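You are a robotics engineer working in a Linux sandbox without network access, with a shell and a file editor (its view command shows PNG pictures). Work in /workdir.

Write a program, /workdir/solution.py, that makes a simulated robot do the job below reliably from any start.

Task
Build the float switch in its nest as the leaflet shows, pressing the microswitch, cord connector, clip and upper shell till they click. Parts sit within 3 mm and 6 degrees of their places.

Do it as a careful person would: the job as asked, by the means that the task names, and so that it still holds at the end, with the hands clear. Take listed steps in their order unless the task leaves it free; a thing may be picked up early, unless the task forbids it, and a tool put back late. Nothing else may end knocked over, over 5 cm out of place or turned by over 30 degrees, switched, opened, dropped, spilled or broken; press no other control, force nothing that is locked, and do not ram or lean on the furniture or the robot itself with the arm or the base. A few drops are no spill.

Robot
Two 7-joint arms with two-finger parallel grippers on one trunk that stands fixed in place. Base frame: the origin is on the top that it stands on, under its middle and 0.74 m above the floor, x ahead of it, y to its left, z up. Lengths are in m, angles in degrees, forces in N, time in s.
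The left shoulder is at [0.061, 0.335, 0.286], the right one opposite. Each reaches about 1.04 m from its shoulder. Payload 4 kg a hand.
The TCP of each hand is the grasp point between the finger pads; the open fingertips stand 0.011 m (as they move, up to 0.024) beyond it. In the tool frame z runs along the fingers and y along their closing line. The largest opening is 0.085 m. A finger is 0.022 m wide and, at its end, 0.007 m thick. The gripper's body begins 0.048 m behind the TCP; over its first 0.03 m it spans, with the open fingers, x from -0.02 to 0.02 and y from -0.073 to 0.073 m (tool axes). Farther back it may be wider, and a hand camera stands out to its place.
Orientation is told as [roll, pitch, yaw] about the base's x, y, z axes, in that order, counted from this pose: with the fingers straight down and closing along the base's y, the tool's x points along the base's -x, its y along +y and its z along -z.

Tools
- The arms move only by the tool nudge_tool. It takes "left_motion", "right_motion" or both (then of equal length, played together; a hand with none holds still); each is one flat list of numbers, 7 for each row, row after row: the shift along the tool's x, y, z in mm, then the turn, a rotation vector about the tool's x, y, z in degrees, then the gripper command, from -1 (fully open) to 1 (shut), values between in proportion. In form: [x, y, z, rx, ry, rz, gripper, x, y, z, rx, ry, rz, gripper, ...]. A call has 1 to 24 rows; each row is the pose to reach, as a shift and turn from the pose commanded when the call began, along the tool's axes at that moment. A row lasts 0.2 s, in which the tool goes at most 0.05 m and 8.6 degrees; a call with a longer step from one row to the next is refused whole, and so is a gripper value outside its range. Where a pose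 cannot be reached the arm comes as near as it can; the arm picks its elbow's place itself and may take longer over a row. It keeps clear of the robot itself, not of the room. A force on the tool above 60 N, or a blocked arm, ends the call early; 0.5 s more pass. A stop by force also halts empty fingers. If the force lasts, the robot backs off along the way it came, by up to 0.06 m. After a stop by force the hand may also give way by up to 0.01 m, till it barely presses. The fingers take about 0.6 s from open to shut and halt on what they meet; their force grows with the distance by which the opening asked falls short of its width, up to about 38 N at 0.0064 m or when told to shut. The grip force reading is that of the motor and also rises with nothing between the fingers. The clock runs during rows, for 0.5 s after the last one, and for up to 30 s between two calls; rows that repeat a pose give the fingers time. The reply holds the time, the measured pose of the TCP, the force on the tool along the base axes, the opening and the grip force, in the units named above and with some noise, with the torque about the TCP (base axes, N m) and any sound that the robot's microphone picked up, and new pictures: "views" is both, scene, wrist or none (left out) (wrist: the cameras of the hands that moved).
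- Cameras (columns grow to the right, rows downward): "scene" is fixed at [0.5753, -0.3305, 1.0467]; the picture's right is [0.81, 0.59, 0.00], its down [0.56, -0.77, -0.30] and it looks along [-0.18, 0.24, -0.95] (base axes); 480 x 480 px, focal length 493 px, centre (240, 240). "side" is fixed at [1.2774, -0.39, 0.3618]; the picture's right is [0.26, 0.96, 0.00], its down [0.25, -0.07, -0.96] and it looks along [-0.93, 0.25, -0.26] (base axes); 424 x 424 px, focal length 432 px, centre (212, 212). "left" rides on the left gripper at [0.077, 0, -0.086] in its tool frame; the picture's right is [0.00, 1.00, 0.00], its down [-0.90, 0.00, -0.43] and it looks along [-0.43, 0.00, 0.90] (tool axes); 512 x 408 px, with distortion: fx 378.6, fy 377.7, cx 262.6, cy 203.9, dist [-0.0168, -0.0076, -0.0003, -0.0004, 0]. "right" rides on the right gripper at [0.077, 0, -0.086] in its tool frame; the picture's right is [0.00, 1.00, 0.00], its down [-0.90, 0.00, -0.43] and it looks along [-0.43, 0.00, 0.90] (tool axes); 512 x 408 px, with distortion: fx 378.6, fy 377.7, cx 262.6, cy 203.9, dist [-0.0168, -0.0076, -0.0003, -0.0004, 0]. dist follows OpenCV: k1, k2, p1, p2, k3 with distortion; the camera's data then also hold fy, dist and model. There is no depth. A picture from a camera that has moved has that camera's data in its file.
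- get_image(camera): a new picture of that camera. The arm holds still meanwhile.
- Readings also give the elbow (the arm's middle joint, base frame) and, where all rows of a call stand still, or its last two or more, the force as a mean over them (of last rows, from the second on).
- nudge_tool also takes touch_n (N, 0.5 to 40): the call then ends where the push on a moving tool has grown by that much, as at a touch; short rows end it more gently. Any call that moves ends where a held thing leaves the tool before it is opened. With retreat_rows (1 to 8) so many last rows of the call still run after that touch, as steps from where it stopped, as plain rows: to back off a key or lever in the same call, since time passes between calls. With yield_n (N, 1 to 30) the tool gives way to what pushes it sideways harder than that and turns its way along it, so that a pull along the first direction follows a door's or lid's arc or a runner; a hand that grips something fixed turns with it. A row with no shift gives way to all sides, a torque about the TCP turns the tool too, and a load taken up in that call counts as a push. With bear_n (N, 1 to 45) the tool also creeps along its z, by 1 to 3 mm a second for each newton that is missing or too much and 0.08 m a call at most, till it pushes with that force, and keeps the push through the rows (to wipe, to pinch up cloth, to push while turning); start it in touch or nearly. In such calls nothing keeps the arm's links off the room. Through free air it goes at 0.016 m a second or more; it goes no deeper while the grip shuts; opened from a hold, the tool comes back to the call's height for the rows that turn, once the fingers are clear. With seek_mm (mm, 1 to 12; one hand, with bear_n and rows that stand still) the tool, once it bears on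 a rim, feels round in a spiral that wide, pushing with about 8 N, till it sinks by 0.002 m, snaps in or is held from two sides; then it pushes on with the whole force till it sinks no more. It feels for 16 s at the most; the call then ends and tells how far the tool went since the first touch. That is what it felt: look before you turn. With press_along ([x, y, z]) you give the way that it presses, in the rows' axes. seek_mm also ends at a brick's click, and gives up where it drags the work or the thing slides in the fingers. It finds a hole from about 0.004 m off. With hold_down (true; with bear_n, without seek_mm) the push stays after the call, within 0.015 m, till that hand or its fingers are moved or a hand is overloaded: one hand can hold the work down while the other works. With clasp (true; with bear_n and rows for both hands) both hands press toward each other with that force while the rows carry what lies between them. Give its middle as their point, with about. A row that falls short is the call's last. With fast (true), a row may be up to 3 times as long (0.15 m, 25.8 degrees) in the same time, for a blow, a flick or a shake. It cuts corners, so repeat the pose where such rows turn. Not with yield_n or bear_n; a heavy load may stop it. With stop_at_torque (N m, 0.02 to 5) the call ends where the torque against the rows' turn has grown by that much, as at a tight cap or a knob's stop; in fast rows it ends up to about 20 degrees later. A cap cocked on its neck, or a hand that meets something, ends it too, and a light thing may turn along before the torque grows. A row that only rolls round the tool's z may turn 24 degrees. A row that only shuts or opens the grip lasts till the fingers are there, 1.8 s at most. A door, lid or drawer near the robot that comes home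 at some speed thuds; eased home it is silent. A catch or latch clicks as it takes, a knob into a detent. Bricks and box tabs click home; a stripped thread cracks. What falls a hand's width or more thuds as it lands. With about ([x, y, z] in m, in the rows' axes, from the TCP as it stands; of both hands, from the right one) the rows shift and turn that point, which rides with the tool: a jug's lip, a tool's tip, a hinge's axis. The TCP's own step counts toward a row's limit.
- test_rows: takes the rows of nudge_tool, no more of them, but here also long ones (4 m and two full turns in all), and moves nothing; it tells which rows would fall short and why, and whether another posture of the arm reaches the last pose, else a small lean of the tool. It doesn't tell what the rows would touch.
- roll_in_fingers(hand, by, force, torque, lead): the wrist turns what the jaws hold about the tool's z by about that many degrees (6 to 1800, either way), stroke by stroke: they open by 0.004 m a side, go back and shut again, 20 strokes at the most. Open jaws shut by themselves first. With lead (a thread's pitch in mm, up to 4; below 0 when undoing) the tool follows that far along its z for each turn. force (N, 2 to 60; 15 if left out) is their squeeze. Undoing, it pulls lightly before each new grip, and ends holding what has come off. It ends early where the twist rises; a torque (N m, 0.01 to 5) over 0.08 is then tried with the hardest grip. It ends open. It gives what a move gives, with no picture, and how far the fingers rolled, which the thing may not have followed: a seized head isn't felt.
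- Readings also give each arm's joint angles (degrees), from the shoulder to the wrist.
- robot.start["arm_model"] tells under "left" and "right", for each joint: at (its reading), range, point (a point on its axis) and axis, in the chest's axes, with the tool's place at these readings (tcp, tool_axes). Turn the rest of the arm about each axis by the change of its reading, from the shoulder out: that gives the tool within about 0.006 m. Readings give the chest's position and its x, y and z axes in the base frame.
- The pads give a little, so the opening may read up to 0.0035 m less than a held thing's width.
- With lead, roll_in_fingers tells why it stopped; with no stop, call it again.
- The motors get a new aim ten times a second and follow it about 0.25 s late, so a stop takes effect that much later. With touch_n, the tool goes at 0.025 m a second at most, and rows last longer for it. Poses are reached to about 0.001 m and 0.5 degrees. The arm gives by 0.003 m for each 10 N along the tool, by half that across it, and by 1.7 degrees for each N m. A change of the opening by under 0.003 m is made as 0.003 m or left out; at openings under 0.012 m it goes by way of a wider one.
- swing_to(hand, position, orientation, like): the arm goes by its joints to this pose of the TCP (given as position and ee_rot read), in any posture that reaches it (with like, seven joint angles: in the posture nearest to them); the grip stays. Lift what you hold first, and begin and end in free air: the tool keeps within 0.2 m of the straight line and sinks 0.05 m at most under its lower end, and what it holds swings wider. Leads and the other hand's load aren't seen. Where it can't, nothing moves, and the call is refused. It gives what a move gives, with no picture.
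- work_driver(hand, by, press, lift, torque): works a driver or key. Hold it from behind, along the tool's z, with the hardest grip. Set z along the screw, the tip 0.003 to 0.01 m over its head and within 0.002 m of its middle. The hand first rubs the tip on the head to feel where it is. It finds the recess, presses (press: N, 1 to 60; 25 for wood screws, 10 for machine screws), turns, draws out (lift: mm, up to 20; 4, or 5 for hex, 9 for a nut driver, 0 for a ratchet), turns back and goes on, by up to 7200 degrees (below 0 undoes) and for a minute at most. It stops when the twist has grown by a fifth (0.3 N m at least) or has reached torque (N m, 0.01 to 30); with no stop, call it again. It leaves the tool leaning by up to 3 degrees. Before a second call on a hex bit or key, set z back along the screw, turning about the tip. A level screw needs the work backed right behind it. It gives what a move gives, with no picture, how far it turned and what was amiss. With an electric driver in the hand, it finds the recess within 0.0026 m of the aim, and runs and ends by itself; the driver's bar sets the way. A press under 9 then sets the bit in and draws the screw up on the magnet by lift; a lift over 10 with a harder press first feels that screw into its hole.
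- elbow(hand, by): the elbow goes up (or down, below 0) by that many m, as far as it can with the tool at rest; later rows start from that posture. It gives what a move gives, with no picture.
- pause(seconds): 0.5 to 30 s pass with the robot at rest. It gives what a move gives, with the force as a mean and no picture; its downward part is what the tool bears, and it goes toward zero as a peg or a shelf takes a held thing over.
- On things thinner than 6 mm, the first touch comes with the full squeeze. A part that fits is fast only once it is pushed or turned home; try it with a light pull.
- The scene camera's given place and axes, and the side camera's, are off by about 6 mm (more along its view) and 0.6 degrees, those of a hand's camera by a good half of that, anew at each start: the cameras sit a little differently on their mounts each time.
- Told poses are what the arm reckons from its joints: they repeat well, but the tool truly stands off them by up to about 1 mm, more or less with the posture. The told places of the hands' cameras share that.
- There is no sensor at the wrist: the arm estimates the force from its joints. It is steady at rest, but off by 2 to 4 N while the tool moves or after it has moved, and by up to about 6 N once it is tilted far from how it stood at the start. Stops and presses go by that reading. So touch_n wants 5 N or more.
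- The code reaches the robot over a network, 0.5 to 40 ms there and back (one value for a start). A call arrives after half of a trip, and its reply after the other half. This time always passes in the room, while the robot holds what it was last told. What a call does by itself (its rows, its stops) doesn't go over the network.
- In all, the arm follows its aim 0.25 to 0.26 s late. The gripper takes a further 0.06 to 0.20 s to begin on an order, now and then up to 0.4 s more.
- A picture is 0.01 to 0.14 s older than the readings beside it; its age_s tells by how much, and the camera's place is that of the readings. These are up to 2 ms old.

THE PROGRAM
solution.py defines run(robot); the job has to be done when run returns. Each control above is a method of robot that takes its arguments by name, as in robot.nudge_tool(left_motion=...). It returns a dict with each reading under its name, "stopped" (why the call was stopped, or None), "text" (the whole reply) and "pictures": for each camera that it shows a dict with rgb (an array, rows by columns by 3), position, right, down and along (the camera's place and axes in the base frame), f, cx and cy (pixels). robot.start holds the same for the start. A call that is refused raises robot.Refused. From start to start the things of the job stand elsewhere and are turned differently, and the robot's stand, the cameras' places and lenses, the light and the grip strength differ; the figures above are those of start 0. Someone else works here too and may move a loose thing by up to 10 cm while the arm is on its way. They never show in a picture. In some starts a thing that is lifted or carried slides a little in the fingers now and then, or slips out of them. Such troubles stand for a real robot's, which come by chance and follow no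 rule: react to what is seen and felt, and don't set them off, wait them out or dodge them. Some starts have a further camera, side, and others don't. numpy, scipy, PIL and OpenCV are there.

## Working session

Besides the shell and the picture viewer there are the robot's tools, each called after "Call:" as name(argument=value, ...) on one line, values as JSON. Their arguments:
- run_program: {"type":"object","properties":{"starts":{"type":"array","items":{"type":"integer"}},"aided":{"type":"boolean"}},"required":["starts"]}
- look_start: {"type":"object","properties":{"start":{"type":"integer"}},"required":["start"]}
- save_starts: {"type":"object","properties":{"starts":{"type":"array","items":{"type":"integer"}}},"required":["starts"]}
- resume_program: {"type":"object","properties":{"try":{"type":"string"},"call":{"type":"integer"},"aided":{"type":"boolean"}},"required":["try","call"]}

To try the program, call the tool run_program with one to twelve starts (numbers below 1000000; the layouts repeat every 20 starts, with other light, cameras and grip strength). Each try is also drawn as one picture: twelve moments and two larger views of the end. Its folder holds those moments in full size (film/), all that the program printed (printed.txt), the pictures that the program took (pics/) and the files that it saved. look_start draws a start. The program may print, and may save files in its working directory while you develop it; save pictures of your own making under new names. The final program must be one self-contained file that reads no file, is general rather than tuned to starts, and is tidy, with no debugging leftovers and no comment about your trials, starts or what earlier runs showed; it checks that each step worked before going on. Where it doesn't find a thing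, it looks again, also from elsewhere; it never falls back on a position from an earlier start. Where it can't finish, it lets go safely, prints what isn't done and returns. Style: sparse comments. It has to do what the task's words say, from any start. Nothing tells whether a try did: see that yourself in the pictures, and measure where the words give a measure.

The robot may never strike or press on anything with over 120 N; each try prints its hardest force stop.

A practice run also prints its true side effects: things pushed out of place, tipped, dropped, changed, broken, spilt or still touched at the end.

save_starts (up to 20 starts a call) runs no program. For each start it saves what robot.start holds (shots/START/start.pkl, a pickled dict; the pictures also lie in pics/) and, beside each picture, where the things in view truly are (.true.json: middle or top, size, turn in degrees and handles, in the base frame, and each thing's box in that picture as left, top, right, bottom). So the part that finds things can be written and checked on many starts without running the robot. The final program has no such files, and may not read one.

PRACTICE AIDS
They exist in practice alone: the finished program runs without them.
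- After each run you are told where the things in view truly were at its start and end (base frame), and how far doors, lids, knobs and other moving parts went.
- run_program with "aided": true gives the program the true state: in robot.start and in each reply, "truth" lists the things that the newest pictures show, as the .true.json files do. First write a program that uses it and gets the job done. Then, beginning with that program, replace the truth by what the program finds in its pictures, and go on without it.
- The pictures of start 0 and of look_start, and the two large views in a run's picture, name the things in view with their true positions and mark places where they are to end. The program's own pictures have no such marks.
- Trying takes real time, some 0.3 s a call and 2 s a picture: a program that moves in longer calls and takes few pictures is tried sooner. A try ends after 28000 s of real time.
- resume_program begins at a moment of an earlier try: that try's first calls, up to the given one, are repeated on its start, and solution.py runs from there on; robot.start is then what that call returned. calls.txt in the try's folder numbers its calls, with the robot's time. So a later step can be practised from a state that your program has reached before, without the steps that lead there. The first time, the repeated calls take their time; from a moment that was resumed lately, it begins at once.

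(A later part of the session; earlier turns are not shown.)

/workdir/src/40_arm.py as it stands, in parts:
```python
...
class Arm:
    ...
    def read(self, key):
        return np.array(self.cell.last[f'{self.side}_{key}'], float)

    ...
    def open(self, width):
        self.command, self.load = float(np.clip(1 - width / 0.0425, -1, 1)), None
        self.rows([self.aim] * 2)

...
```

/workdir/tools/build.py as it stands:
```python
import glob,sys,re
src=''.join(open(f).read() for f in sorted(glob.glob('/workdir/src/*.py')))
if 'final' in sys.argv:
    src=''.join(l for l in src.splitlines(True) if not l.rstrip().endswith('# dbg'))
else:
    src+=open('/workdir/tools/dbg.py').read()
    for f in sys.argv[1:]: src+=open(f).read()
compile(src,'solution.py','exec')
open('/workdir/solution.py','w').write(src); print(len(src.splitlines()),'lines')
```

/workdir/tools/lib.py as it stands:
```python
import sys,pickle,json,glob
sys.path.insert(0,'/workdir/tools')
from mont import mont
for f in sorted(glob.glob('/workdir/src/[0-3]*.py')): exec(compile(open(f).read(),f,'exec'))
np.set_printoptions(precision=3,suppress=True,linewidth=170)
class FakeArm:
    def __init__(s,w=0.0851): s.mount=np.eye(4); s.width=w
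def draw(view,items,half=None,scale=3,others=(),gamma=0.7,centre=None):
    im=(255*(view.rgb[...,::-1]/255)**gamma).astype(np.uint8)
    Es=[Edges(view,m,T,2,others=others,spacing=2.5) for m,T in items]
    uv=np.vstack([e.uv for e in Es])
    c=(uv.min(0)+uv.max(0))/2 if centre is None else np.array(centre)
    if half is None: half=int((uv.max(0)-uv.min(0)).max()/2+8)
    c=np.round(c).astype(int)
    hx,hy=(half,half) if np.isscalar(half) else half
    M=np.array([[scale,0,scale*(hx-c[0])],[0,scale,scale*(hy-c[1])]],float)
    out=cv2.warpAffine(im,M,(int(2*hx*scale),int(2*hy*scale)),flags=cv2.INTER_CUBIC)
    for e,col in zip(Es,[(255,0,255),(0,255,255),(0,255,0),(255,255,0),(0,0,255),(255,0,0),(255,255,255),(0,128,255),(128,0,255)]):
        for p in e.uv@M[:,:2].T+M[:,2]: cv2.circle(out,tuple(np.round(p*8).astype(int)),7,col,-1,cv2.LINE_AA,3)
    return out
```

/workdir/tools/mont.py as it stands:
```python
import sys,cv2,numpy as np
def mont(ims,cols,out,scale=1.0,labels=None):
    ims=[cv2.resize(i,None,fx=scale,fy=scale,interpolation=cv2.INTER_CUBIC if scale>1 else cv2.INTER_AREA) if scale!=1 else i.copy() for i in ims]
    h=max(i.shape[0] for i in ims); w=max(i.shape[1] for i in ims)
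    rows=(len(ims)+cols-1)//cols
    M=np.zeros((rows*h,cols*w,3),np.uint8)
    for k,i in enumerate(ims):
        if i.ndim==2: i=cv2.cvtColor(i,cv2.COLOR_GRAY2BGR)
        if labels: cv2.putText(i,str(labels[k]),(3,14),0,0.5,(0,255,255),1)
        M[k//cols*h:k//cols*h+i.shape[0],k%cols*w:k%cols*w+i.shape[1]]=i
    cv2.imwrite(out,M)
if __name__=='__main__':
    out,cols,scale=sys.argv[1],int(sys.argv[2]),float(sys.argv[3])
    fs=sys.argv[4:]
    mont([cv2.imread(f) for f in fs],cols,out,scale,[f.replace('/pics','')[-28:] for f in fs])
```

```bash
cd /workdir; cat tools/off.py; diff <(cat src_022/*.py) <(cat src/*.py) | head -30; python3 tools/rep.py 24 25 14
```

```text
# offline harness for the astray cases of a run
import sys,pickle,glob,time,os
sys.path.insert(0,'/workdir/tools')
from mont import mont
src=''.join(open(f).read() for f in sorted(glob.glob('/workdir/src/*.py')))
exec(compile(src,'src','exec'))
exec('def draw'+open('/workdir/tools/lib.py').read().split('def draw')[1])
np.set_printoptions(precision=3,suppress=True,linewidth=170)
def note(*a): print('     ',*[round(float(x),3) if isinstance(x,(float,np.floating)) else x for x in a]) if VERBOSE else None
VERBOSE=True
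def pose_text(T): return '(%.1f %.1f %.1f | %.1f %.1f %.1f)' % (*T[:3, 3] * 1000, *Rotation.from_matrix(T[:3, :3]).as_euler('xyz', degrees=True))
def truth_world(p): return ''
def truth_text(c,p): return ''
def trace(*a): pass
class Rob:
    class Refused(Exception): pass
def rundir(n): return glob.glob('/workdir/runs/%s*'%n)[0]
def setup(start,log,case):
    r=Rob(); r.start=start; r.log=[]; b=Builder(r); cell=b.cell
    cell.nest,cell.leaflet=case['nest'],case['leaflet']
    for p in cell.parts: p.pose,p.spot=case['parts'][p.name]
    cell.built=[p for n in case['built'] for p in cell.parts if p.name==n]
    arm=next(a for a in cell.arms if a.side==case['side']); arm.mount=case['mount']
    def view(i):
        cell.last=next(o for _,_,o in log[i::-1] if 'left_width' in o)
        return View(log[i][2]['pictures'][arm.side],arm)
    second=view(case['second']); first=view(case['first'])
    cell.look_at=lambda *a,**k: second
    return b,cell,next(p for p in cell.parts if p.name==case['part']),first,second
def cases(n):
    d=rundir(n); start,log=pickle.load(open(d+'/log.pkl','rb'))
    for c in pickle.load(open(d+'/cases.pkl','rb')): yield c,setup(start,log,c)
def sheet(ims,path='/workdir/view/a.png',n=4,size=300):
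    ims=[cv2.resize(i,(size,size),interpolation=cv2.INTER_AREA) for i in ims]
    while len(ims)%n: ims.append(np.zeros((size,size,3),np.uint8))
    cv2.imwrite(path,np.vstack([np.hstack(ims[i:i+n]) for i in range(0,len(ims),n)]))
7a8
> import copy
14a16
> from scipy.spatial import ConvexHull
64a67,70
> def angle(A, B):
>     return np.linalg.norm(rotvec(inv(A) @ B))
> 
> 
139c145
<     """The faces and edges of some solids."""
---
>     """The faces and edges of some solids; no edge shows at the height of a seam between them."""
141c147
<     def __init__(self, solids):
---
>     def __init__(self, solids, seam=math.inf):
153,154c159,161
<         self.blocks, self.vertices, self.triangles = vertices, np.vstack(vertices), np.array(triangles)
<         self.edges, self.normals = np.array(edges), np.array(normals)
---
>         self.vertices, self.triangles = np.vstack(vertices), np.array(triangles)
>         shown = (self.vertices[np.array(edges), 2] != seam * MM).any(1)
>         self.edges, self.normals = np.array(edges)[shown], np.array(normals)[shown]
161a169,182
>     @functools.cached_property
>     def lies(self):
>         """The poses in which it can rest on a level top, with its middle over the origin."""
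>         planes = ConvexHull(self.vertices).equations
>         normals, heights = planes[:, :3], -planes @ np.r_[self.middle, 1]
## 024_start20 NOT DONE snaps 0 ['END sim time 372.1 calls 226 real 186']
     : [nudge_tool t=179.8] stopped in row 4 (right hand): the held thing left the tool; the commanded pose is now the measured one
     : TROUBLE the ball cage slipped out of the fingers 179.8 121
    ball cage : astray ball cage 0.706 (304.8 -4.0 16.2 | 180.0 0.0 32.7) lean 179.98 TRUE c(305.0 -5.0 8.0) yaw 33.0 tilt 0 z [0.0, 0.016]
    ball cage : grasp (0, 0) False left width 0.027 lie 179.98
    ball cage : SLID (3.3 0.5 3.6 | -0.1 -22.4 -0.0) kept 0.479 free 0.695 px 22.504 TRUE c(-149.5 92.8 79.9) yaw 33 tilt 0 z [0.079, 0.095]
    ball cage : set down at (312.2 -76.9 16.0 | 180.0 0.0 180.0)
    ball cage : TROUBLE something lies under the ball cage 231.3 143
    ball cage : set down at (240.2 -100.9 16.0 | 180.0 0.0 180.0)
    ball cage : TROUBLE something lies under the ball cage 239.6 149
    ball cage : set down at (336.2 -196.9 16.0 | 180.0 0.0 180.0)
    ball cage : TROUBLE something lies under the ball cage 249.4 155
    ball cage : set down at (360.2 -268.9 16.0 | 180.0 0.0 -0.0)
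    ball cage : TROUBLE something lies under the ball cage 269.4 162
    ball cage : set down at (432.2 -268.9 16.0 | 180.0 0.0 -0.0)
## 025_start21 NOT DONE snaps 1 ['END sim time 942.5 calls 451 real 785']
    lower shell : TROUBLE TEST DROP of the lower shell 50.8 40
    lower shell : astray lower shell 23.036 0.817 (412.6 80.8 -0.4 | -0.0 0.0 139.2) lean 0.003 TRUE c(414.0 81.0 9.0) yaw 139.0 tilt 0 z [0.0, 0.017]
    lower shell : rivals [(178, 15.8, 0.65), (177, 11.4, 0.52), (170, 9.2, 0.44), (177, 8.8, 0.43), (178, 8.1, 0.38)]
    microswitch : TROUBLE TEST DROP of the microswitch 127.5 84
    microswitch : astray microswitch 8.681 0.753 (155.3 -168.1 10.3 | -180.0 -0.1 131.7) lean 179.866 TRUE c(156.0 -169.0 5.0) yaw 132.0 tilt 0 z [0.0, 0.011]
    microswitch : rivals [(16, 5.6, 0.52), (101, 5.2, 0.53), (122, 4.7, 0.51), (78, 4.6, 0.49), (90, 4.3, 0.43)]
    microswitch : grasp (42, 0) False right width 0.022 lie 90.135
    microswitch : TROUBLE the fingers did not close on the microswitch 161.2 99
    microswitch : astray microswitch 9.878 0.769 (154.4 -167.2 0.1 | -0.0 -0.0 131.4) lean 0.004 TRUE c(155.0 -169.0 5.0) yaw 131.0 tilt 0 z [0.0, 0.011]
    microswitch : rivals [(180, 8.7, 0.74), (178, 8.0, 0.74), (180, 6.4, 0.57), (174, 5.6, 0.55), (99, 4.0, 0.46)]
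    cord connector : TROUBLE TEST DROP of the cord connector 265.3 154
    cord connector : astray cord connector 6.594 0.687 (481.3 -58.4 17.4 | -89.5 6.7 157.0) lean 89.535 TRUE c(478.0 -65.0 18.0) yaw 157.0 tilt 90 z [0.008, 0.028]
    cord connector : rivals [(92, 3.4, 0.39), (93, 3.3, 0.36), (90, 3.2, 0.34), (92, 3.1, 0.34), (92, 3.0, 0.36)]
    cord connector : grasp (30, 0) False right width 0.031 lie 0.0
## 025_start22 DONE snaps 4 ['END sim time 1102.5 calls 670 real 887']
    lower shell : TROUBLE TEST DROP of the lower shell 41.0 31
    lower shell : astray lower shell 22.594 0.78 (350.5 -101.2 0.4 | -0.0 0.1 -114.6) lean 0.075 TRUE c(351.0 -101.0 9.0) yaw -114.0 tilt 0 z [0.0, 0.017]
    lower shell : rivals [(179, 16.2, 0.69), (178, 14.5, 0.59), (166, 8.3, 0.41), (84, 6.0, 0.38), (90, 5.9, 0.32)]
    microswitch : TROUBLE TEST DROP of the microswitch 109.6 74
    microswitch : astray microswitch 10.743 0.813 (314.6 -86.3 0.0 | 0.0 -0.0 -17.6) lean 0.005 TRUE c(314.0 -86.0 5.0) yaw -17.0 tilt 0 z [0.0, 0.011]
    microswitch : rivals [(180, 8.7, 0.73), (180, 7.8, 0.71), (174, 4.7, 0.48), (62, 3.8, 0.39), (105, 3.8, 0.42)]
    cord connector : TROUBLE TEST DROP of the cord connector 185.1 128
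    cord connector : astray cord connector 6.194 0.604 (445.2 23.2 8.2 | -90.0 -0.0 62.2) lean 89.998 TRUE c(438.0 27.0 8.0) yaw 62.0 tilt 90 z [0.0, 0.016]
    cord connector : rivals [(90, 6.1, 0.6), (91, 5.6, 0.6), (92, 2.6, 0.32), (85, 2.4, 0.31), (95, 2.3, 0.31)]
    cord connector : grasp (42, 0) False right width 0.029 lie 0.0
    cord connector : set down at (431.7 62.9 0.0 | 0.0 0.0 -90.1)
    cord connector : astray cord connector 3.819 0.376 (433.2 63.7 16.0 | -180.0 0.0 -88.5) lean 179.999 TRUE c(431.0 63.0 8.0) yaw -90.0 tilt 0 z [0.0, 0.016]
    cord connector : rivals [(0, 3.6, 0.36), (87, 3.5, 0.37), (90, 3.4, 0.34), (7, 2.9, 0.33), (102, 2.8, 0.33)]
    cord connector : astray cord connector 7.329 0.629 (431.1 63.5 -0.1 | 0.0 0.0 -90.3) lean 0.0 TRUE c(431.0 63.0 8.0) yaw -90.0 tilt 0 z [0.0, 0.016]
## 025_start23 NOT DONE snaps 0 ['END sim time 800.2 calls 509 real 740']
    lower shell : TROUBLE TEST DROP of the lower shell 38.6 31
    lower shell : astray lower shell 17.452 0.639 (375.5 -167.8 -0.2 | -0.0 0.0 -126.8) lean 0.015 TRUE c(377.0 -167.0 9.0) yaw -127.0 tilt 0 z [0.0, 0.017]
    lower shell : rivals [(178, 12.5, 0.53), (178, 12.4, 0.52), (178, 11.5, 0.52), (172, 9.7, 0.45), (178, 5.6, 0.29)]
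    microswitch : TROUBLE TEST DROP of the microswitch 104.8 73
    microswitch : astray microswitch 5.415 0.514 (409.7 -30.0 -0.7 | -4.6 14.3 -5.2) lean 15.027 TRUE c(411.0 -29.0 5.0) yaw -5.0 tilt 180 z [0.0, 0.011]
    microswitch : rivals [(161, 4.6, 0.48), (163, 4.2, 0.44), (159, 4.1, 0.43), (89, 2.5, 0.38), (90, 2.1, 0.32)]
    microswitch : grasp (0, 0) False left width 0.028 lie 0.0
    microswitch : TROUBLE the microswitch is no longer there 126.1 84
    microswitch : astray microswitch 6.123 0.535 (412.1 -29.5 -0.4 | -0.0 0.0 -4.9) lean 0.001 TRUE c(411.0 -29.0 5.0) yaw -5.0 tilt 180 z [0.0, 0.011]
    microswitch : rivals [(180, 5.9, 0.57), (169, 4.7, 0.48), (87, 4.1, 0.46), (92, 3.6, 0.4), (85, 3.2, 0.35)]
    microswitch : grasp (-8, 0) False right width 0.028 lie 0.0
    microswitch : set down at (374.0 8.8 0.0 | 0.0 0.0 -0.0)
    microswitch : astray microswitch 8.822 0.725 (373.9 9.7 -0.6 | -0.0 -0.0 -0.6) lean 0.005 TRUE c(371.0 9.0 5.0) yaw 0.0 tilt 180 z [0.0, 0.011]
    microswitch : rivals [(180, 8.2, 0.75), (179, 7.6, 0.76), (180, 6.4, 0.6), (179, 5.9, 0.61), (0, 5.4, 0.48)]
## 025_start24 NOT DONE snaps 1 ['END sim time 308.8 calls 168 real 316']
    lower shell : TROUBLE TEST DROP of the lower shell 51.4 40
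    lower shell : astray lower shell 19.58 0.707 (326.5 -113.0 -1.3 | -0.0 0.0 -131.9) lean 0.046 TRUE c(327.0 -113.0 9.0) yaw -131.0 tilt 0 z [0.0, 0.017]
    lower shell : rivals [(178, 12.0, 0.51), (178, 12.0, 0.51), (177, 10.5, 0.49), (177, 10.5, 0.49), (163, 5.2, 0.3)]
    microswitch : TROUBLE TEST DROP of the microswitch 132.5 92
    microswitch : astray microswitch 10.083 0.789 (520.1 -159.1 -1.1 | 0.0 0.0 -164.5) lean 0.007 TRUE c(520.0 -158.0 5.0) yaw -165.0 tilt 0 z [0.0, 0.011]
    microswitch : rivals [(180, 8.0, 0.71), (173, 6.4, 0.63), (77, 4.3, 0.48), (107, 3.8, 0.43), (74, 3.8, 0.41)]
    cord connector : TROUBLE TEST DROP of the cord connector 220.9 145
    cord connector : astray cord connector 5.654 0.52 (600.6 -163.9 5.2 | -79.1 -13.9 133.7) lean 79.409 TRUE c(594.0 -169.0 8.0) yaw 138.0 tilt 90 z [0.0, 0.016]
    cord connector : rivals [(99, 5.5, 0.52), (97, 4.3, 0.47), (83, 4.3, 0.47), (88, 3.6, 0.39), (92, 3.6, 0.38)]
    cord connector : grasp (36, 0) False right width 0.031 lie 0.0
    cord connector : SLID (1.4 -0.8 -0.1 | -8.9 -2.5 0.4) kept 0.302 free 0.562 px 3.423 TRUE c(89.9 -117.3 84.0) yaw 137 tilt 90 z [0.083, 0.099]
    cord connector : TROUBLE no room for the cord connector 250.7 161
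    cord connector : TROUBLE no room for the cord connector 250.7 161
    cord connector : TROUBLE no room for the cord connector 250.7 161
```

```bash
cd /workdir; grep -n "def draw" -A22 tools/lib.py; python3 tools/build.py
```

```text
8:def draw(view,items,half=None,scale=3,others=(),gamma=0.7,centre=None):
9-    im=(255*(view.rgb[...,::-1]/255)**gamma).astype(np.uint8)
10-    Es=[Edges(view,m,T,2,others=others,spacing=2.5) for m,T in items]
11-    uv=np.vstack([e.uv for e in Es])
12-    c=(uv.min(0)+uv.max(0))/2 if centre is None else np.array(centre)
13-    if half is None: half=int((uv.max(0)-uv.min(0)).max()/2+8)
14-    c=np.round(c).astype(int)
15-    hx,hy=(half,half) if np.isscalar(half) else half
16-    M=np.array([[scale,0,scale*(hx-c[0])],[0,scale,scale*(hy-c[1])]],float)
17-    out=cv2.warpAffine(im,M,(int(2*hx*scale),int(2*hy*scale)),flags=cv2.INTER_CUBIC)
18-    for e,col in zip(Es,[(255,0,255),(0,255,255),(0,255,0),(255,255,0),(0,0,255),(255,0,0),(255,255,255),(0,128,255),(128,0,255)]):
19-        for p in e.uv@M[:,:2].T+M[:,2]: cv2.circle(out,tuple(np.round(p*8).astype(int)),7,col,-1,cv2.LINE_AA,3)
20-    return out
1876 lines
```

```bash
cd /workdir; python3 - <<'E'
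s=open('tools/lib.py').read()
s=s.replace("    uv=np.vstack([e.uv for e in Es])\n","    uv=np.vstack([e.uv for e in Es])\n    if not len(uv): return np.zeros((90,90,3),np.uint8)\n")
open('tools/lib.py','w').write(s)
E
OMP_NUM_THREADS=1 timeout 560 python3 tools/cases.py 025_start21:3,7,8,15,19,23 pic
```

```text
025_start21:3 cord connector visible z18 OK  err [-0.2  0.1 -0. ] lean 89/90 yaw 155/157 13s
        astray cord connector score 8.67 share 0.57 [477.8 -64.9  18. ] yaw 155.19 lean 91.23 
025_start21:7 cord connector visible z24 OK  err [-1.7 -1.5  0.3] lean 66/110 yaw -165/-169 19s
        astray cord connector score 7.53 share 0.48 [443.3 -92.5  24.3] yaw -165.27 lean 113.74 
025_start21:8 cord connector visible z24 OK  err [-0.3 -1.2 -0. ] lean 70/110 yaw -169/-169 14s
        astray cord connector score 11.25 share 0.69 [444.7 -92.2  24. ] yaw -168.79 lean 69.94 
025_start21:15 cord connector visible z24 None 20s
        astray cord connector score 1.75 share 0.18 [497.9 -93.5  67.2] yaw 31.18 lean 104.46 
025_start21:19 cord connector visible z24 None 16s
        astray cord connector score 4.34 share 0.27 [ 292.6 -197.    19.5] yaw 2.51 lean 85.12 
025_start21:23 cord connector absent z24 None 14s
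        astray cord connector score 5.0 share 0.31 [ 272.2 -167.1   15.8] yaw -24.36 lean 90.58 
```

```bash
cd /workdir; OMP_NUM_THREADS=1 timeout 575 python3 tools/cases.py 024 025 q 2>&1 | tail -80
```

```text
024_start20:0 ball cage visible z8 OK  err [-0.3  0.8 -0.4] lean 0/0 yaw 33/33 3s
025_start21:0 lower shell visible z9 OK  err [-1.1 -0.5 -0.9] lean 0/0 yaw 139/139 5s
025_start21:1 microswitch visible z5 OK  err [-1.2  1.5  0.2] lean 0/0 yaw 132/132 2s
025_start21:2 microswitch visible z5 OK  err [-1.1  2.3  0.1] lean 0/0 yaw 131/131 2s
025_start21:3 cord connector visible z18 OK  err [-0.2  0.1 -0. ] lean 89/90 yaw 155/157 11s
025_start21:4 cord connector visible z8 OK  err [-0.8  0.7 -0.2] lean 0/180 yaw -94/-94 6s
025_start21:5 cord connector visible z8 OK  err [-0.3 -0.3 -0.2] lean 0/180 yaw 0/0 6s
025_start21:6 cord connector visible z8 OK  err [-0.7  1.1  0. ] lean 90/90 yaw 89/90 6s
025_start21:7 cord connector visible z24 OK  err [-1.7 -1.5  0.3] lean 66/110 yaw -165/-169 17s
025_start21:8 cord connector visible z24 OK  err [-0.3 -1.2 -0. ] lean 70/110 yaw -169/-169 13s
025_start21:9 cord connector absent z24 None 17s
025_start21:10 cord connector absent z24 None 16s
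025_start21:11 cord connector absent z24 None 17s
025_start21:12 cord connector absent z24 None 16s
025_start21:13 cord connector absent z24 None 13s
025_start21:14 cord connector absent z24 None 12s
025_start21:15 cord connector visible z24 None 16s
025_start21:16 cord connector visible z24 None 15s
025_start21:17 cord connector absent z24 None 14s
025_start21:18 cord connector visible z24 None 14s
025_start21:19 cord connector visible z24 None 13s
025_start21:20 cord connector absent z24 None 12s
025_start21:21 cord connector absent z24 None 12s
025_start21:22 cord connector visible z24 None 16s
025_start21:23 cord connector absent z24 None 13s
025_start21:24 cord connector absent z24 BAD err [-148.   -54.7  -15.7] lean 90/110 yaw 142/-169 7s
025_start21:25 cord connector absent z24 None 14s
025_start21:26 cord connector absent z24 BAD err [-148.   -59.    -5.2] lean 56/110 yaw -162/-169 15s
025_start22:0 lower shell visible z9 OK  err [-0.3  0.2 -0. ] lean 0/0 yaw -115/-114 5s
025_start22:1 microswitch visible z5 OK  err [ 1.4 -0.6  0.3] lean 0/0 yaw -17/-17 2s
025_start22:2 cord connector visible z8 OK  err [0.5 0.6 0.2] lean 90/90 yaw 62/62 5s
025_start22:3 cord connector visible z8 None 14s
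025_start22:4 cord connector visible z8 OK  err [ 0.3 -0.2  0.1] lean 0/0 yaw -90/-90 3s
025_start22:5 striker visible z7 OK  err [-0.3  0.3 -0.6] lean 90/90 yaw -118/-118 1s
025_start22:6 striker visible z10 OK  err [ 1.6  0.9 -0.7] lean 0/180 yaw -85/-85 1s
025_start22:7 steel ball visible z10 OK  err [ 0.1  0.2 -0.5] lean 0/12 yaw 0/-83 0s
025_start22:8 steel ball visible z10 OK  err [ 0.3  0.5 -0.4] lean 0/24 yaw 0/-159 0s
025_start22:9 steel ball visible z10 OK  err [-0.   0.7 -0.4] lean 0/41 yaw 0/84 0s
025_start22:10 steel ball visible z10 OK  err [ 0.2  0.1 -0.5] lean 0/25 yaw 0/8 0s
025_start22:11 steel ball visible z10 OK  err [ 0.8  0.7 -0.4] lean 0/27 yaw 0/-121 0s
025_start22:12 steel ball visible z10 OK  err [ 0.8  0.9 -0.4] lean 0/9 yaw 0/118 0s
025_start22:13 steel ball visible z10 OK  err [ 0.3 -0.  -0.4] lean 0/25 yaw 0/7 0s
025_start22:14 steel ball visible z10 OK  err [ 0.7  0.1 -0.5] lean 0/41 yaw 0/-96 0s
025_start22:15 steel ball visible z10 OK  err [ 0.4  0.7 -0.5] lean 0/27 yaw 0/137 0s
025_start22:16 steel ball visible z10 OK  err [ 0.7  0.6 -0.4] lean 0/20 yaw 0/42 0s
025_start22:17 steel ball visible z10 OK  err [ 0.7  0.4 -0.5] lean 0/36 yaw 0/-62 0s
025_start22:18 clip visible z8 OK  err [0.5 0.7 0.1] lean 0/0 yaw -28/-28 3s
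025_start22:19 upper shell visible z14 OK  err [ 1.4  0.8 -0.6] lean 0/0 yaw 23/23 4s
025_start23:0 lower shell visible z9 OK  err [-1.2 -0.4 -0.7] lean 0/0 yaw -127/-127 5s
025_start23:1 microswitch visible z5 OK  err [ 1.8 -0.7 -0.2] lean 180/180 yaw -5/-5 3s
025_start23:2 microswitch visible z5 OK  err [ 2.  -0.6 -0.4] lean 180/180 yaw -6/-5 4s
025_start23:3 microswitch visible z5 OK  err [ 3.6  0.7 -0.4] lean 180/180 yaw -1/0 4s
025_start23:4 microswitch visible z5 OK  err [ 1.5 -0.2 -0.4] lean 180/180 yaw -1/-1 5s
025_start23:5 microswitch visible z5 OK  err [0.1 1.3 0.1] lean 180/180 yaw 89/89 5s
025_start23:6 microswitch visible z5 OK  err [ 1.4 -1.  -0.2] lean 180/180 yaw 1/0 4s
025_start23:7 microswitch visible z5 OK  err [ 1.3  2.8 -0.3] lean 180/180 yaw 90/90 4s
025_start23:8 microswitch visible z6 OK  err [ 3.3  0.7 -1.3] lean 180/178 yaw 0/0 4s
025_start23:9 microswitch visible z5 OK  err [ 1.8 -0.  -0.5] lean 180/180 yaw -0/0 6s
025_start24:0 lower shell visible z9 OK  err [-0.5  0.5 -1.9] lean 0/0 yaw -132/-131 5s
025_start24:1 microswitch visible z5 OK  err [-0.8 -1.2 -0.7] lean 0/0 yaw -164/-165 5s
025_start24:2 cord connector visible z8 OK  err [ 2.1 -0.  -0.1] lean 90/90 yaw 137/138 3s
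```

```bash
cd /workdir; grep -n -B1 -A1 "left the tool" runs/02*/notes.txt | cut -c1-230 | head -70; grep -n -A1 "blocked" runs/02*/notes.txt | cut -c1-230 | head -30
```

```text
runs/020_start5/notes.txt-199-gripped (447.3 -226.3 0.5 | -0.3 0.2 -44.6) 0.895 width 0.057 in hand (-0.2 -0.0 -0.1 | -0.2 0.3 0.1)
runs/020_start5/notes.txt:200:   [nudge_tool t=444.9] stopped in row 5 (left hand): the held thing left the tool; the commanded pose is now the measured one
runs/020_start5/notes.txt-201-TROUBLE the upper shell slipped out of the fingers 444.9 296
--
runs/020_start9/notes.txt-170-set down at (686.0 -35.0 0.0 | 0.0 0.0 -0.0)
runs/020_start9/notes.txt:171:   [swing_to t=307.8] stopped (right hand): the held thing left the tool; the commanded pose is now the measured one
runs/020_start9/notes.txt-172-NOTE resync (-58.2 -45.2 -2.8 | -7.9 7.0 82.7)
--
runs/022_start20/notes.txt-92-gripped (260.0 -36.4 -0.4 | 0.1 -0.0 13.0) 0.627 width 0.027 in hand (0.7 0.0 -0.7 | -0.0 0.0 -0.0)
runs/022_start20/notes.txt:93:   [nudge_tool t=173.1] stopped in row 4 (right hand): the held thing left the tool; the commanded pose is now the measured one
runs/022_start20/notes.txt-94-TROUBLE the ball cage slipped out of the fingers 173.1 121
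--
runs/024_start20/notes.txt-93-gripped (260.0 -36.4 -0.4 | 0.1 -0.0 13.0) 0.628 width 0.027 in hand (0.7 0.0 -0.7 | -0.1 0.0 -0.0)
runs/024_start20/notes.txt:94:   [nudge_tool t=179.8] stopped in row 4 (right hand): the held thing left the tool; the commanded pose is now the measured one
runs/024_start20/notes.txt-95-TROUBLE the ball cage slipped out of the fingers 179.8 121
--
runs/025_start21/notes.txt-155-set down at (464.8 7.8 0.0 | -0.0 0.0 90.0)
runs/025_start21/notes.txt:156:   [swing_to t=473.9] stopped (right hand): the held thing left the tool; the commanded pose is now the measured one
runs/025_start21/notes.txt-157-NOTE resync (-0.1 -3.4 -1.5 | 1.3 -0.3 -0.3)
--
runs/025_start21/notes.txt-242-track (291.0 -190.0 6.7 | 89.3 -8.5 -1.5) 0.385
runs/025_start21/notes.txt:243:   [nudge_tool t=810.2] stopped in row 2 (right hand): the held thing left the tool; the commanded pose is now the measured one
runs/025_start21/notes.txt:244:TROUBLE stopped in row 2 (right hand): the held thing left the tool; the commanded pose is now the measured one 810.2 393
runs/025_start21/notes.txt-245-===== cord connector 810.2 393
--
runs/025_start22/notes.txt-369-set down at (511.6 86.1 -0.0 | 0.0 0.0 -0.1)
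runs/025_start22/notes.txt:370:   [swing_to t=622.3] heard: thud / hardest press of base, trunk or arm so far: 109 N / stops so far: 1 / stopped (left hand): the held thing left the tool; the commanded pose is now the measured one
runs/025_start22/notes.txt-371-NOTE resync (-2.3 0.9 -1.0 | 1.2 0.0 -6.2)
runs/025_start22/notes.txt:150:   [nudge_tool t=351.8] the left upper arm leant on something, up to 127 N / hardest press of base, trunk or arm so far: 109 N / stops so far: 1 / stopped in row 8 (left hand): the arm was blocked (u
runs/025_start22/notes.txt:151:TROUBLE stopped in row 8 (left hand): the arm was blocked (upper arm on something outside); the commanded pose is now the measured one 351.8 217
runs/025_start22/notes.txt-152-===== ball cage 351.8 217
--
runs/025_start23/notes.txt:235:   [nudge_tool t=528.7] stops so far: 1 / stopped in row 3 (left hand): the arm was blocked; the commanded pose is now the measured one
runs/025_start23/notes.txt:236:TROUBLE stopped in row 3 (left hand): the arm was blocked; the commanded pose is now the measured one 528.7 324
runs/025_start23/notes.txt-237-===== microswitch 528.7 324
--
runs/025_start23/notes.txt:267:   [nudge_tool t=552.1] stops so far: 2 / stopped in row 3 (left hand): the arm was blocked; the commanded pose is now the measured one
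runs/025_start23/notes.txt:268:TROUBLE stopped in row 3 (left hand): the arm was blocked; the commanded pose is now the measured one 552.1 343
runs/025_start23/notes.txt-269-===== microswitch 552.1 343
--
runs/025_start23/notes.txt:299:   [nudge_tool t=575.6] stops so far: 3 / stopped in row 3 (left hand): the arm was blocked; the commanded pose is now the measured one
runs/025_start23/notes.txt:300:TROUBLE stopped in row 3 (left hand): the arm was blocked; the commanded pose is now the measured one 575.6 362
runs/025_start23/notes.txt-301-===== microswitch 575.6 362
--
runs/025_start23/notes.txt:331:   [nudge_tool t=599.1] stops so far: 4 / stopped in row 3 (left hand): the arm was blocked; the commanded pose is now the measured one
runs/025_start23/notes.txt:332:TROUBLE stopped in row 3 (left hand): the arm was blocked; the commanded pose is now the measured one 599.1 381
runs/025_start23/notes.txt-333-===== microswitch 599.1 381
```

```bash
cd /workdir; sed -n 215,240p runs/025_start23/notes.txt | cut -c1-200; grep -h -A1 "heard: snap" runs/02[0-2]*/notes.txt | grep push | awk '{print $2, $3,$4,$5,$6}' | sort | uniq -c | sort -k2 | tail -60
```

```text
nest moved (-2.4 -1.3 0.6 | -0.0 0.0 0.3) 0.75 / lower shell (-0.6 0.3 0.0 | -0.0 -0.0 0.2) 0.58
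hover error (3.5 1.1 38.9 | -0.1 -5.2 -0.2)
in hand (0.2 -0.0 -0.3 | -0.0 -0.0 0.1) kept 0.546 free 0.55 px 0.153 0.028
nest moved (0.2 0.1 -0.0 | -0.0 0.0 -0.1) 0.77 / lower shell (-0.6 0.4 0.0 | -0.0 0.0 0.4) 0.55
hover error (0.2 0.1 10.4 | -0.0 -0.1 -0.3)
in hand (-0.4 -0.0 0.5 | 0.0 0.3 -0.1) kept 0.529 free 0.554 px 0.332 0.028
down (0.1 0.3 -0.4 | -0.0 -0.0 0.2) [0.6 1.  0.6] proud -0.397
nest moved (0.1 -0.2 -0.1 | -0.0 0.0 0.0) 0.73 / lower shell (-0.6 0.4 0.0 | -0.0 0.0 0.4) 0.59
built microswitch (-0.1 -0.2 0.2 | -0.0 -1.4 0.2) 0.49 TRUE c(21.3 0.9 14.6) yaw -0 tilt 180 z [0.018, 0.029]
press touch (0.0 0.3 0.4 | 0.1 -0.4 -0.0) [0.1 0.3 4.6]
push 0.01 [ 0.4  0.8 11. ] (0.0 0.4 0.4 | 0.3 -0.6 -0.0)
push 0.013 [ 0.9  1.8 15.2] (0.1 0.4 0.4 | 0.4 -0.7 -0.0)
push 0.016 [ 2.4  1.3 20. ] (0.2 0.5 0.4 | 0.6 -1.0 -0.1)
push 0.019 [ 2.6  1.3 22.9] (0.3 0.5 0.4 | 0.7 -1.1 -0.1)
push 0.022 [ 2.2  1.7 27. ] (0.3 0.5 0.4 | 0.8 -1.2 -0.1)
push 0.025 [ 1.9  2.1 31.1] (0.4 0.5 0.4 | 0.9 -1.3 -0.1)
push 0.028 [ 3.1  1.2 34.5] (0.5 0.6 0.4 | 1.1 -1.5 -0.1)
push 0.031 [ 3.1  1.6 38.7] (0.7 0.6 0.5 | 1.2 -1.6 -0.1)
push 0.034 [ 2.6  1.9 43.1] (0.7 0.7 0.5 | 1.3 -1.7 -0.1)
push 0.037 [ 2.3  2.3 47.4] (0.8 0.7 0.5 | 1.4 -1.9 -0.1)
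   [nudge_tool t=528.7] stops so far: 1 / stopped in row 3 (left hand): the arm was blocked; the commanded pose is now the measured one
TROUBLE stopped in row 3 (left hand): the arm was blocked; the commanded pose is now the measured one 528.7 324
===== microswitch 528.7 324
   [nudge_tool t=529.8] stops so far: 1
   [swing_to t=530.9] stops so far: 1
   [nudge_tool t=532.4] stops so far: 1
      1 0.01 [ 0.5 1.7 17.8]
      1 0.01 [ 0.8 -0.8 18.
      1 0.01 [ 0.9 0.4 13.8]
      1 0.01 [ 1. 0.7 18.
      1 0.01 [ 1.5 0.9 21.1]
      1 0.01 [ 2.2 2. 19.7]
      1 0.013 [ 0.4 -1.2 18.6]
      1 0.013 [ 0.5 1.1 23.1]
      1 0.013 [ 0.8 -2.5 31.7]
      1 0.013 [ 1.8 -0.5 22.3]
      1 0.013 [ 1.8 -0.5 24.6]
      1 0.013 [ 1.9 1.5 20.8]
      1 0.013 [ 2.7 -0.4 20.4]
      1 0.013 [ 3. 0.7 23.8]
      1 0.013 [ 3.1 -3. 34.
      1 0.013 [ 3.2 -0.6 19.5]
      1 0.013 [-0.4 -3. 22.7] (-0.1
      1 0.013 [-0.6 -0.2 24.5] (-0.5
      1 0.016 [ 0.1 -0.4 22.
      1 0.016 [ 0.1 -2.3 28.4]
      1 0.016 [ 0.4 0. 23.1]
      1 0.016 [ 0.6 -2.6 37.1]
      1 0.016 [ 0.9 0.4 20.3]
      1 0.016 [ 1. -0.1 23.1]
      1 0.016 [ 1.2 -2.5 18.2]
      1 0.016 [ 1.3 -0.9 21.2]
      1 0.016 [ 1.5 1.5 22.
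      1 0.016 [ 1.6 -0.2 22.8]
      1 0.016 [ 2.5 -0.2 22.6]
      1 0.016 [-0.6 -0.1 38.6] (-0.5
      1 0.019 [ 0.1 -3.3 23.1]
      1 0.019 [ 0.9 -0.2 26.8]
      1 0.019 [ 0.9 2.7 26.8]
      1 0.019 [ 1.1 2. 26.6]
      1 0.019 [ 1.3 0.4 28.9]
      1 0.019 [ 1.4 2.5 32.2]
      1 0.019 [ 1.7 -1.1 31.
      1 0.019 [ 1.9 0.2 27.7]
      1 0.019 [ 2.3 -1.7 25.9]
      1 0.019 [ 2.8 -1.5 29.4]
      1 0.019 [ 3.4 -0.1 26.
      1 0.022 [ 0. -0.4 30.6]
      1 0.022 [ 0.1 -3.7 28.
      1 0.022 [ 0.6 1.1 31.6]
      1 0.022 [ 1.1 0.1 29.3]
      1 0.022 [ 2.4 -3.9 26.
      1 0.022 [ 2.8 -2.5 32.7]
      1 0.022 [ 2.9 -1.7 35.7]
      1 0.025 [ 0.1 4.4 32.8]
      1 0.025 [ 0.5 -0.9 34.9]
      1 0.025 [ 0.5 -2.7 35.2]
      1 0.025 [ 1.2 -2.8 35.8]
      1 0.025 [ 2.3 2.7 31.2]
      1 0.025 [-1.6 -0.1 33.9] (-0.9
```

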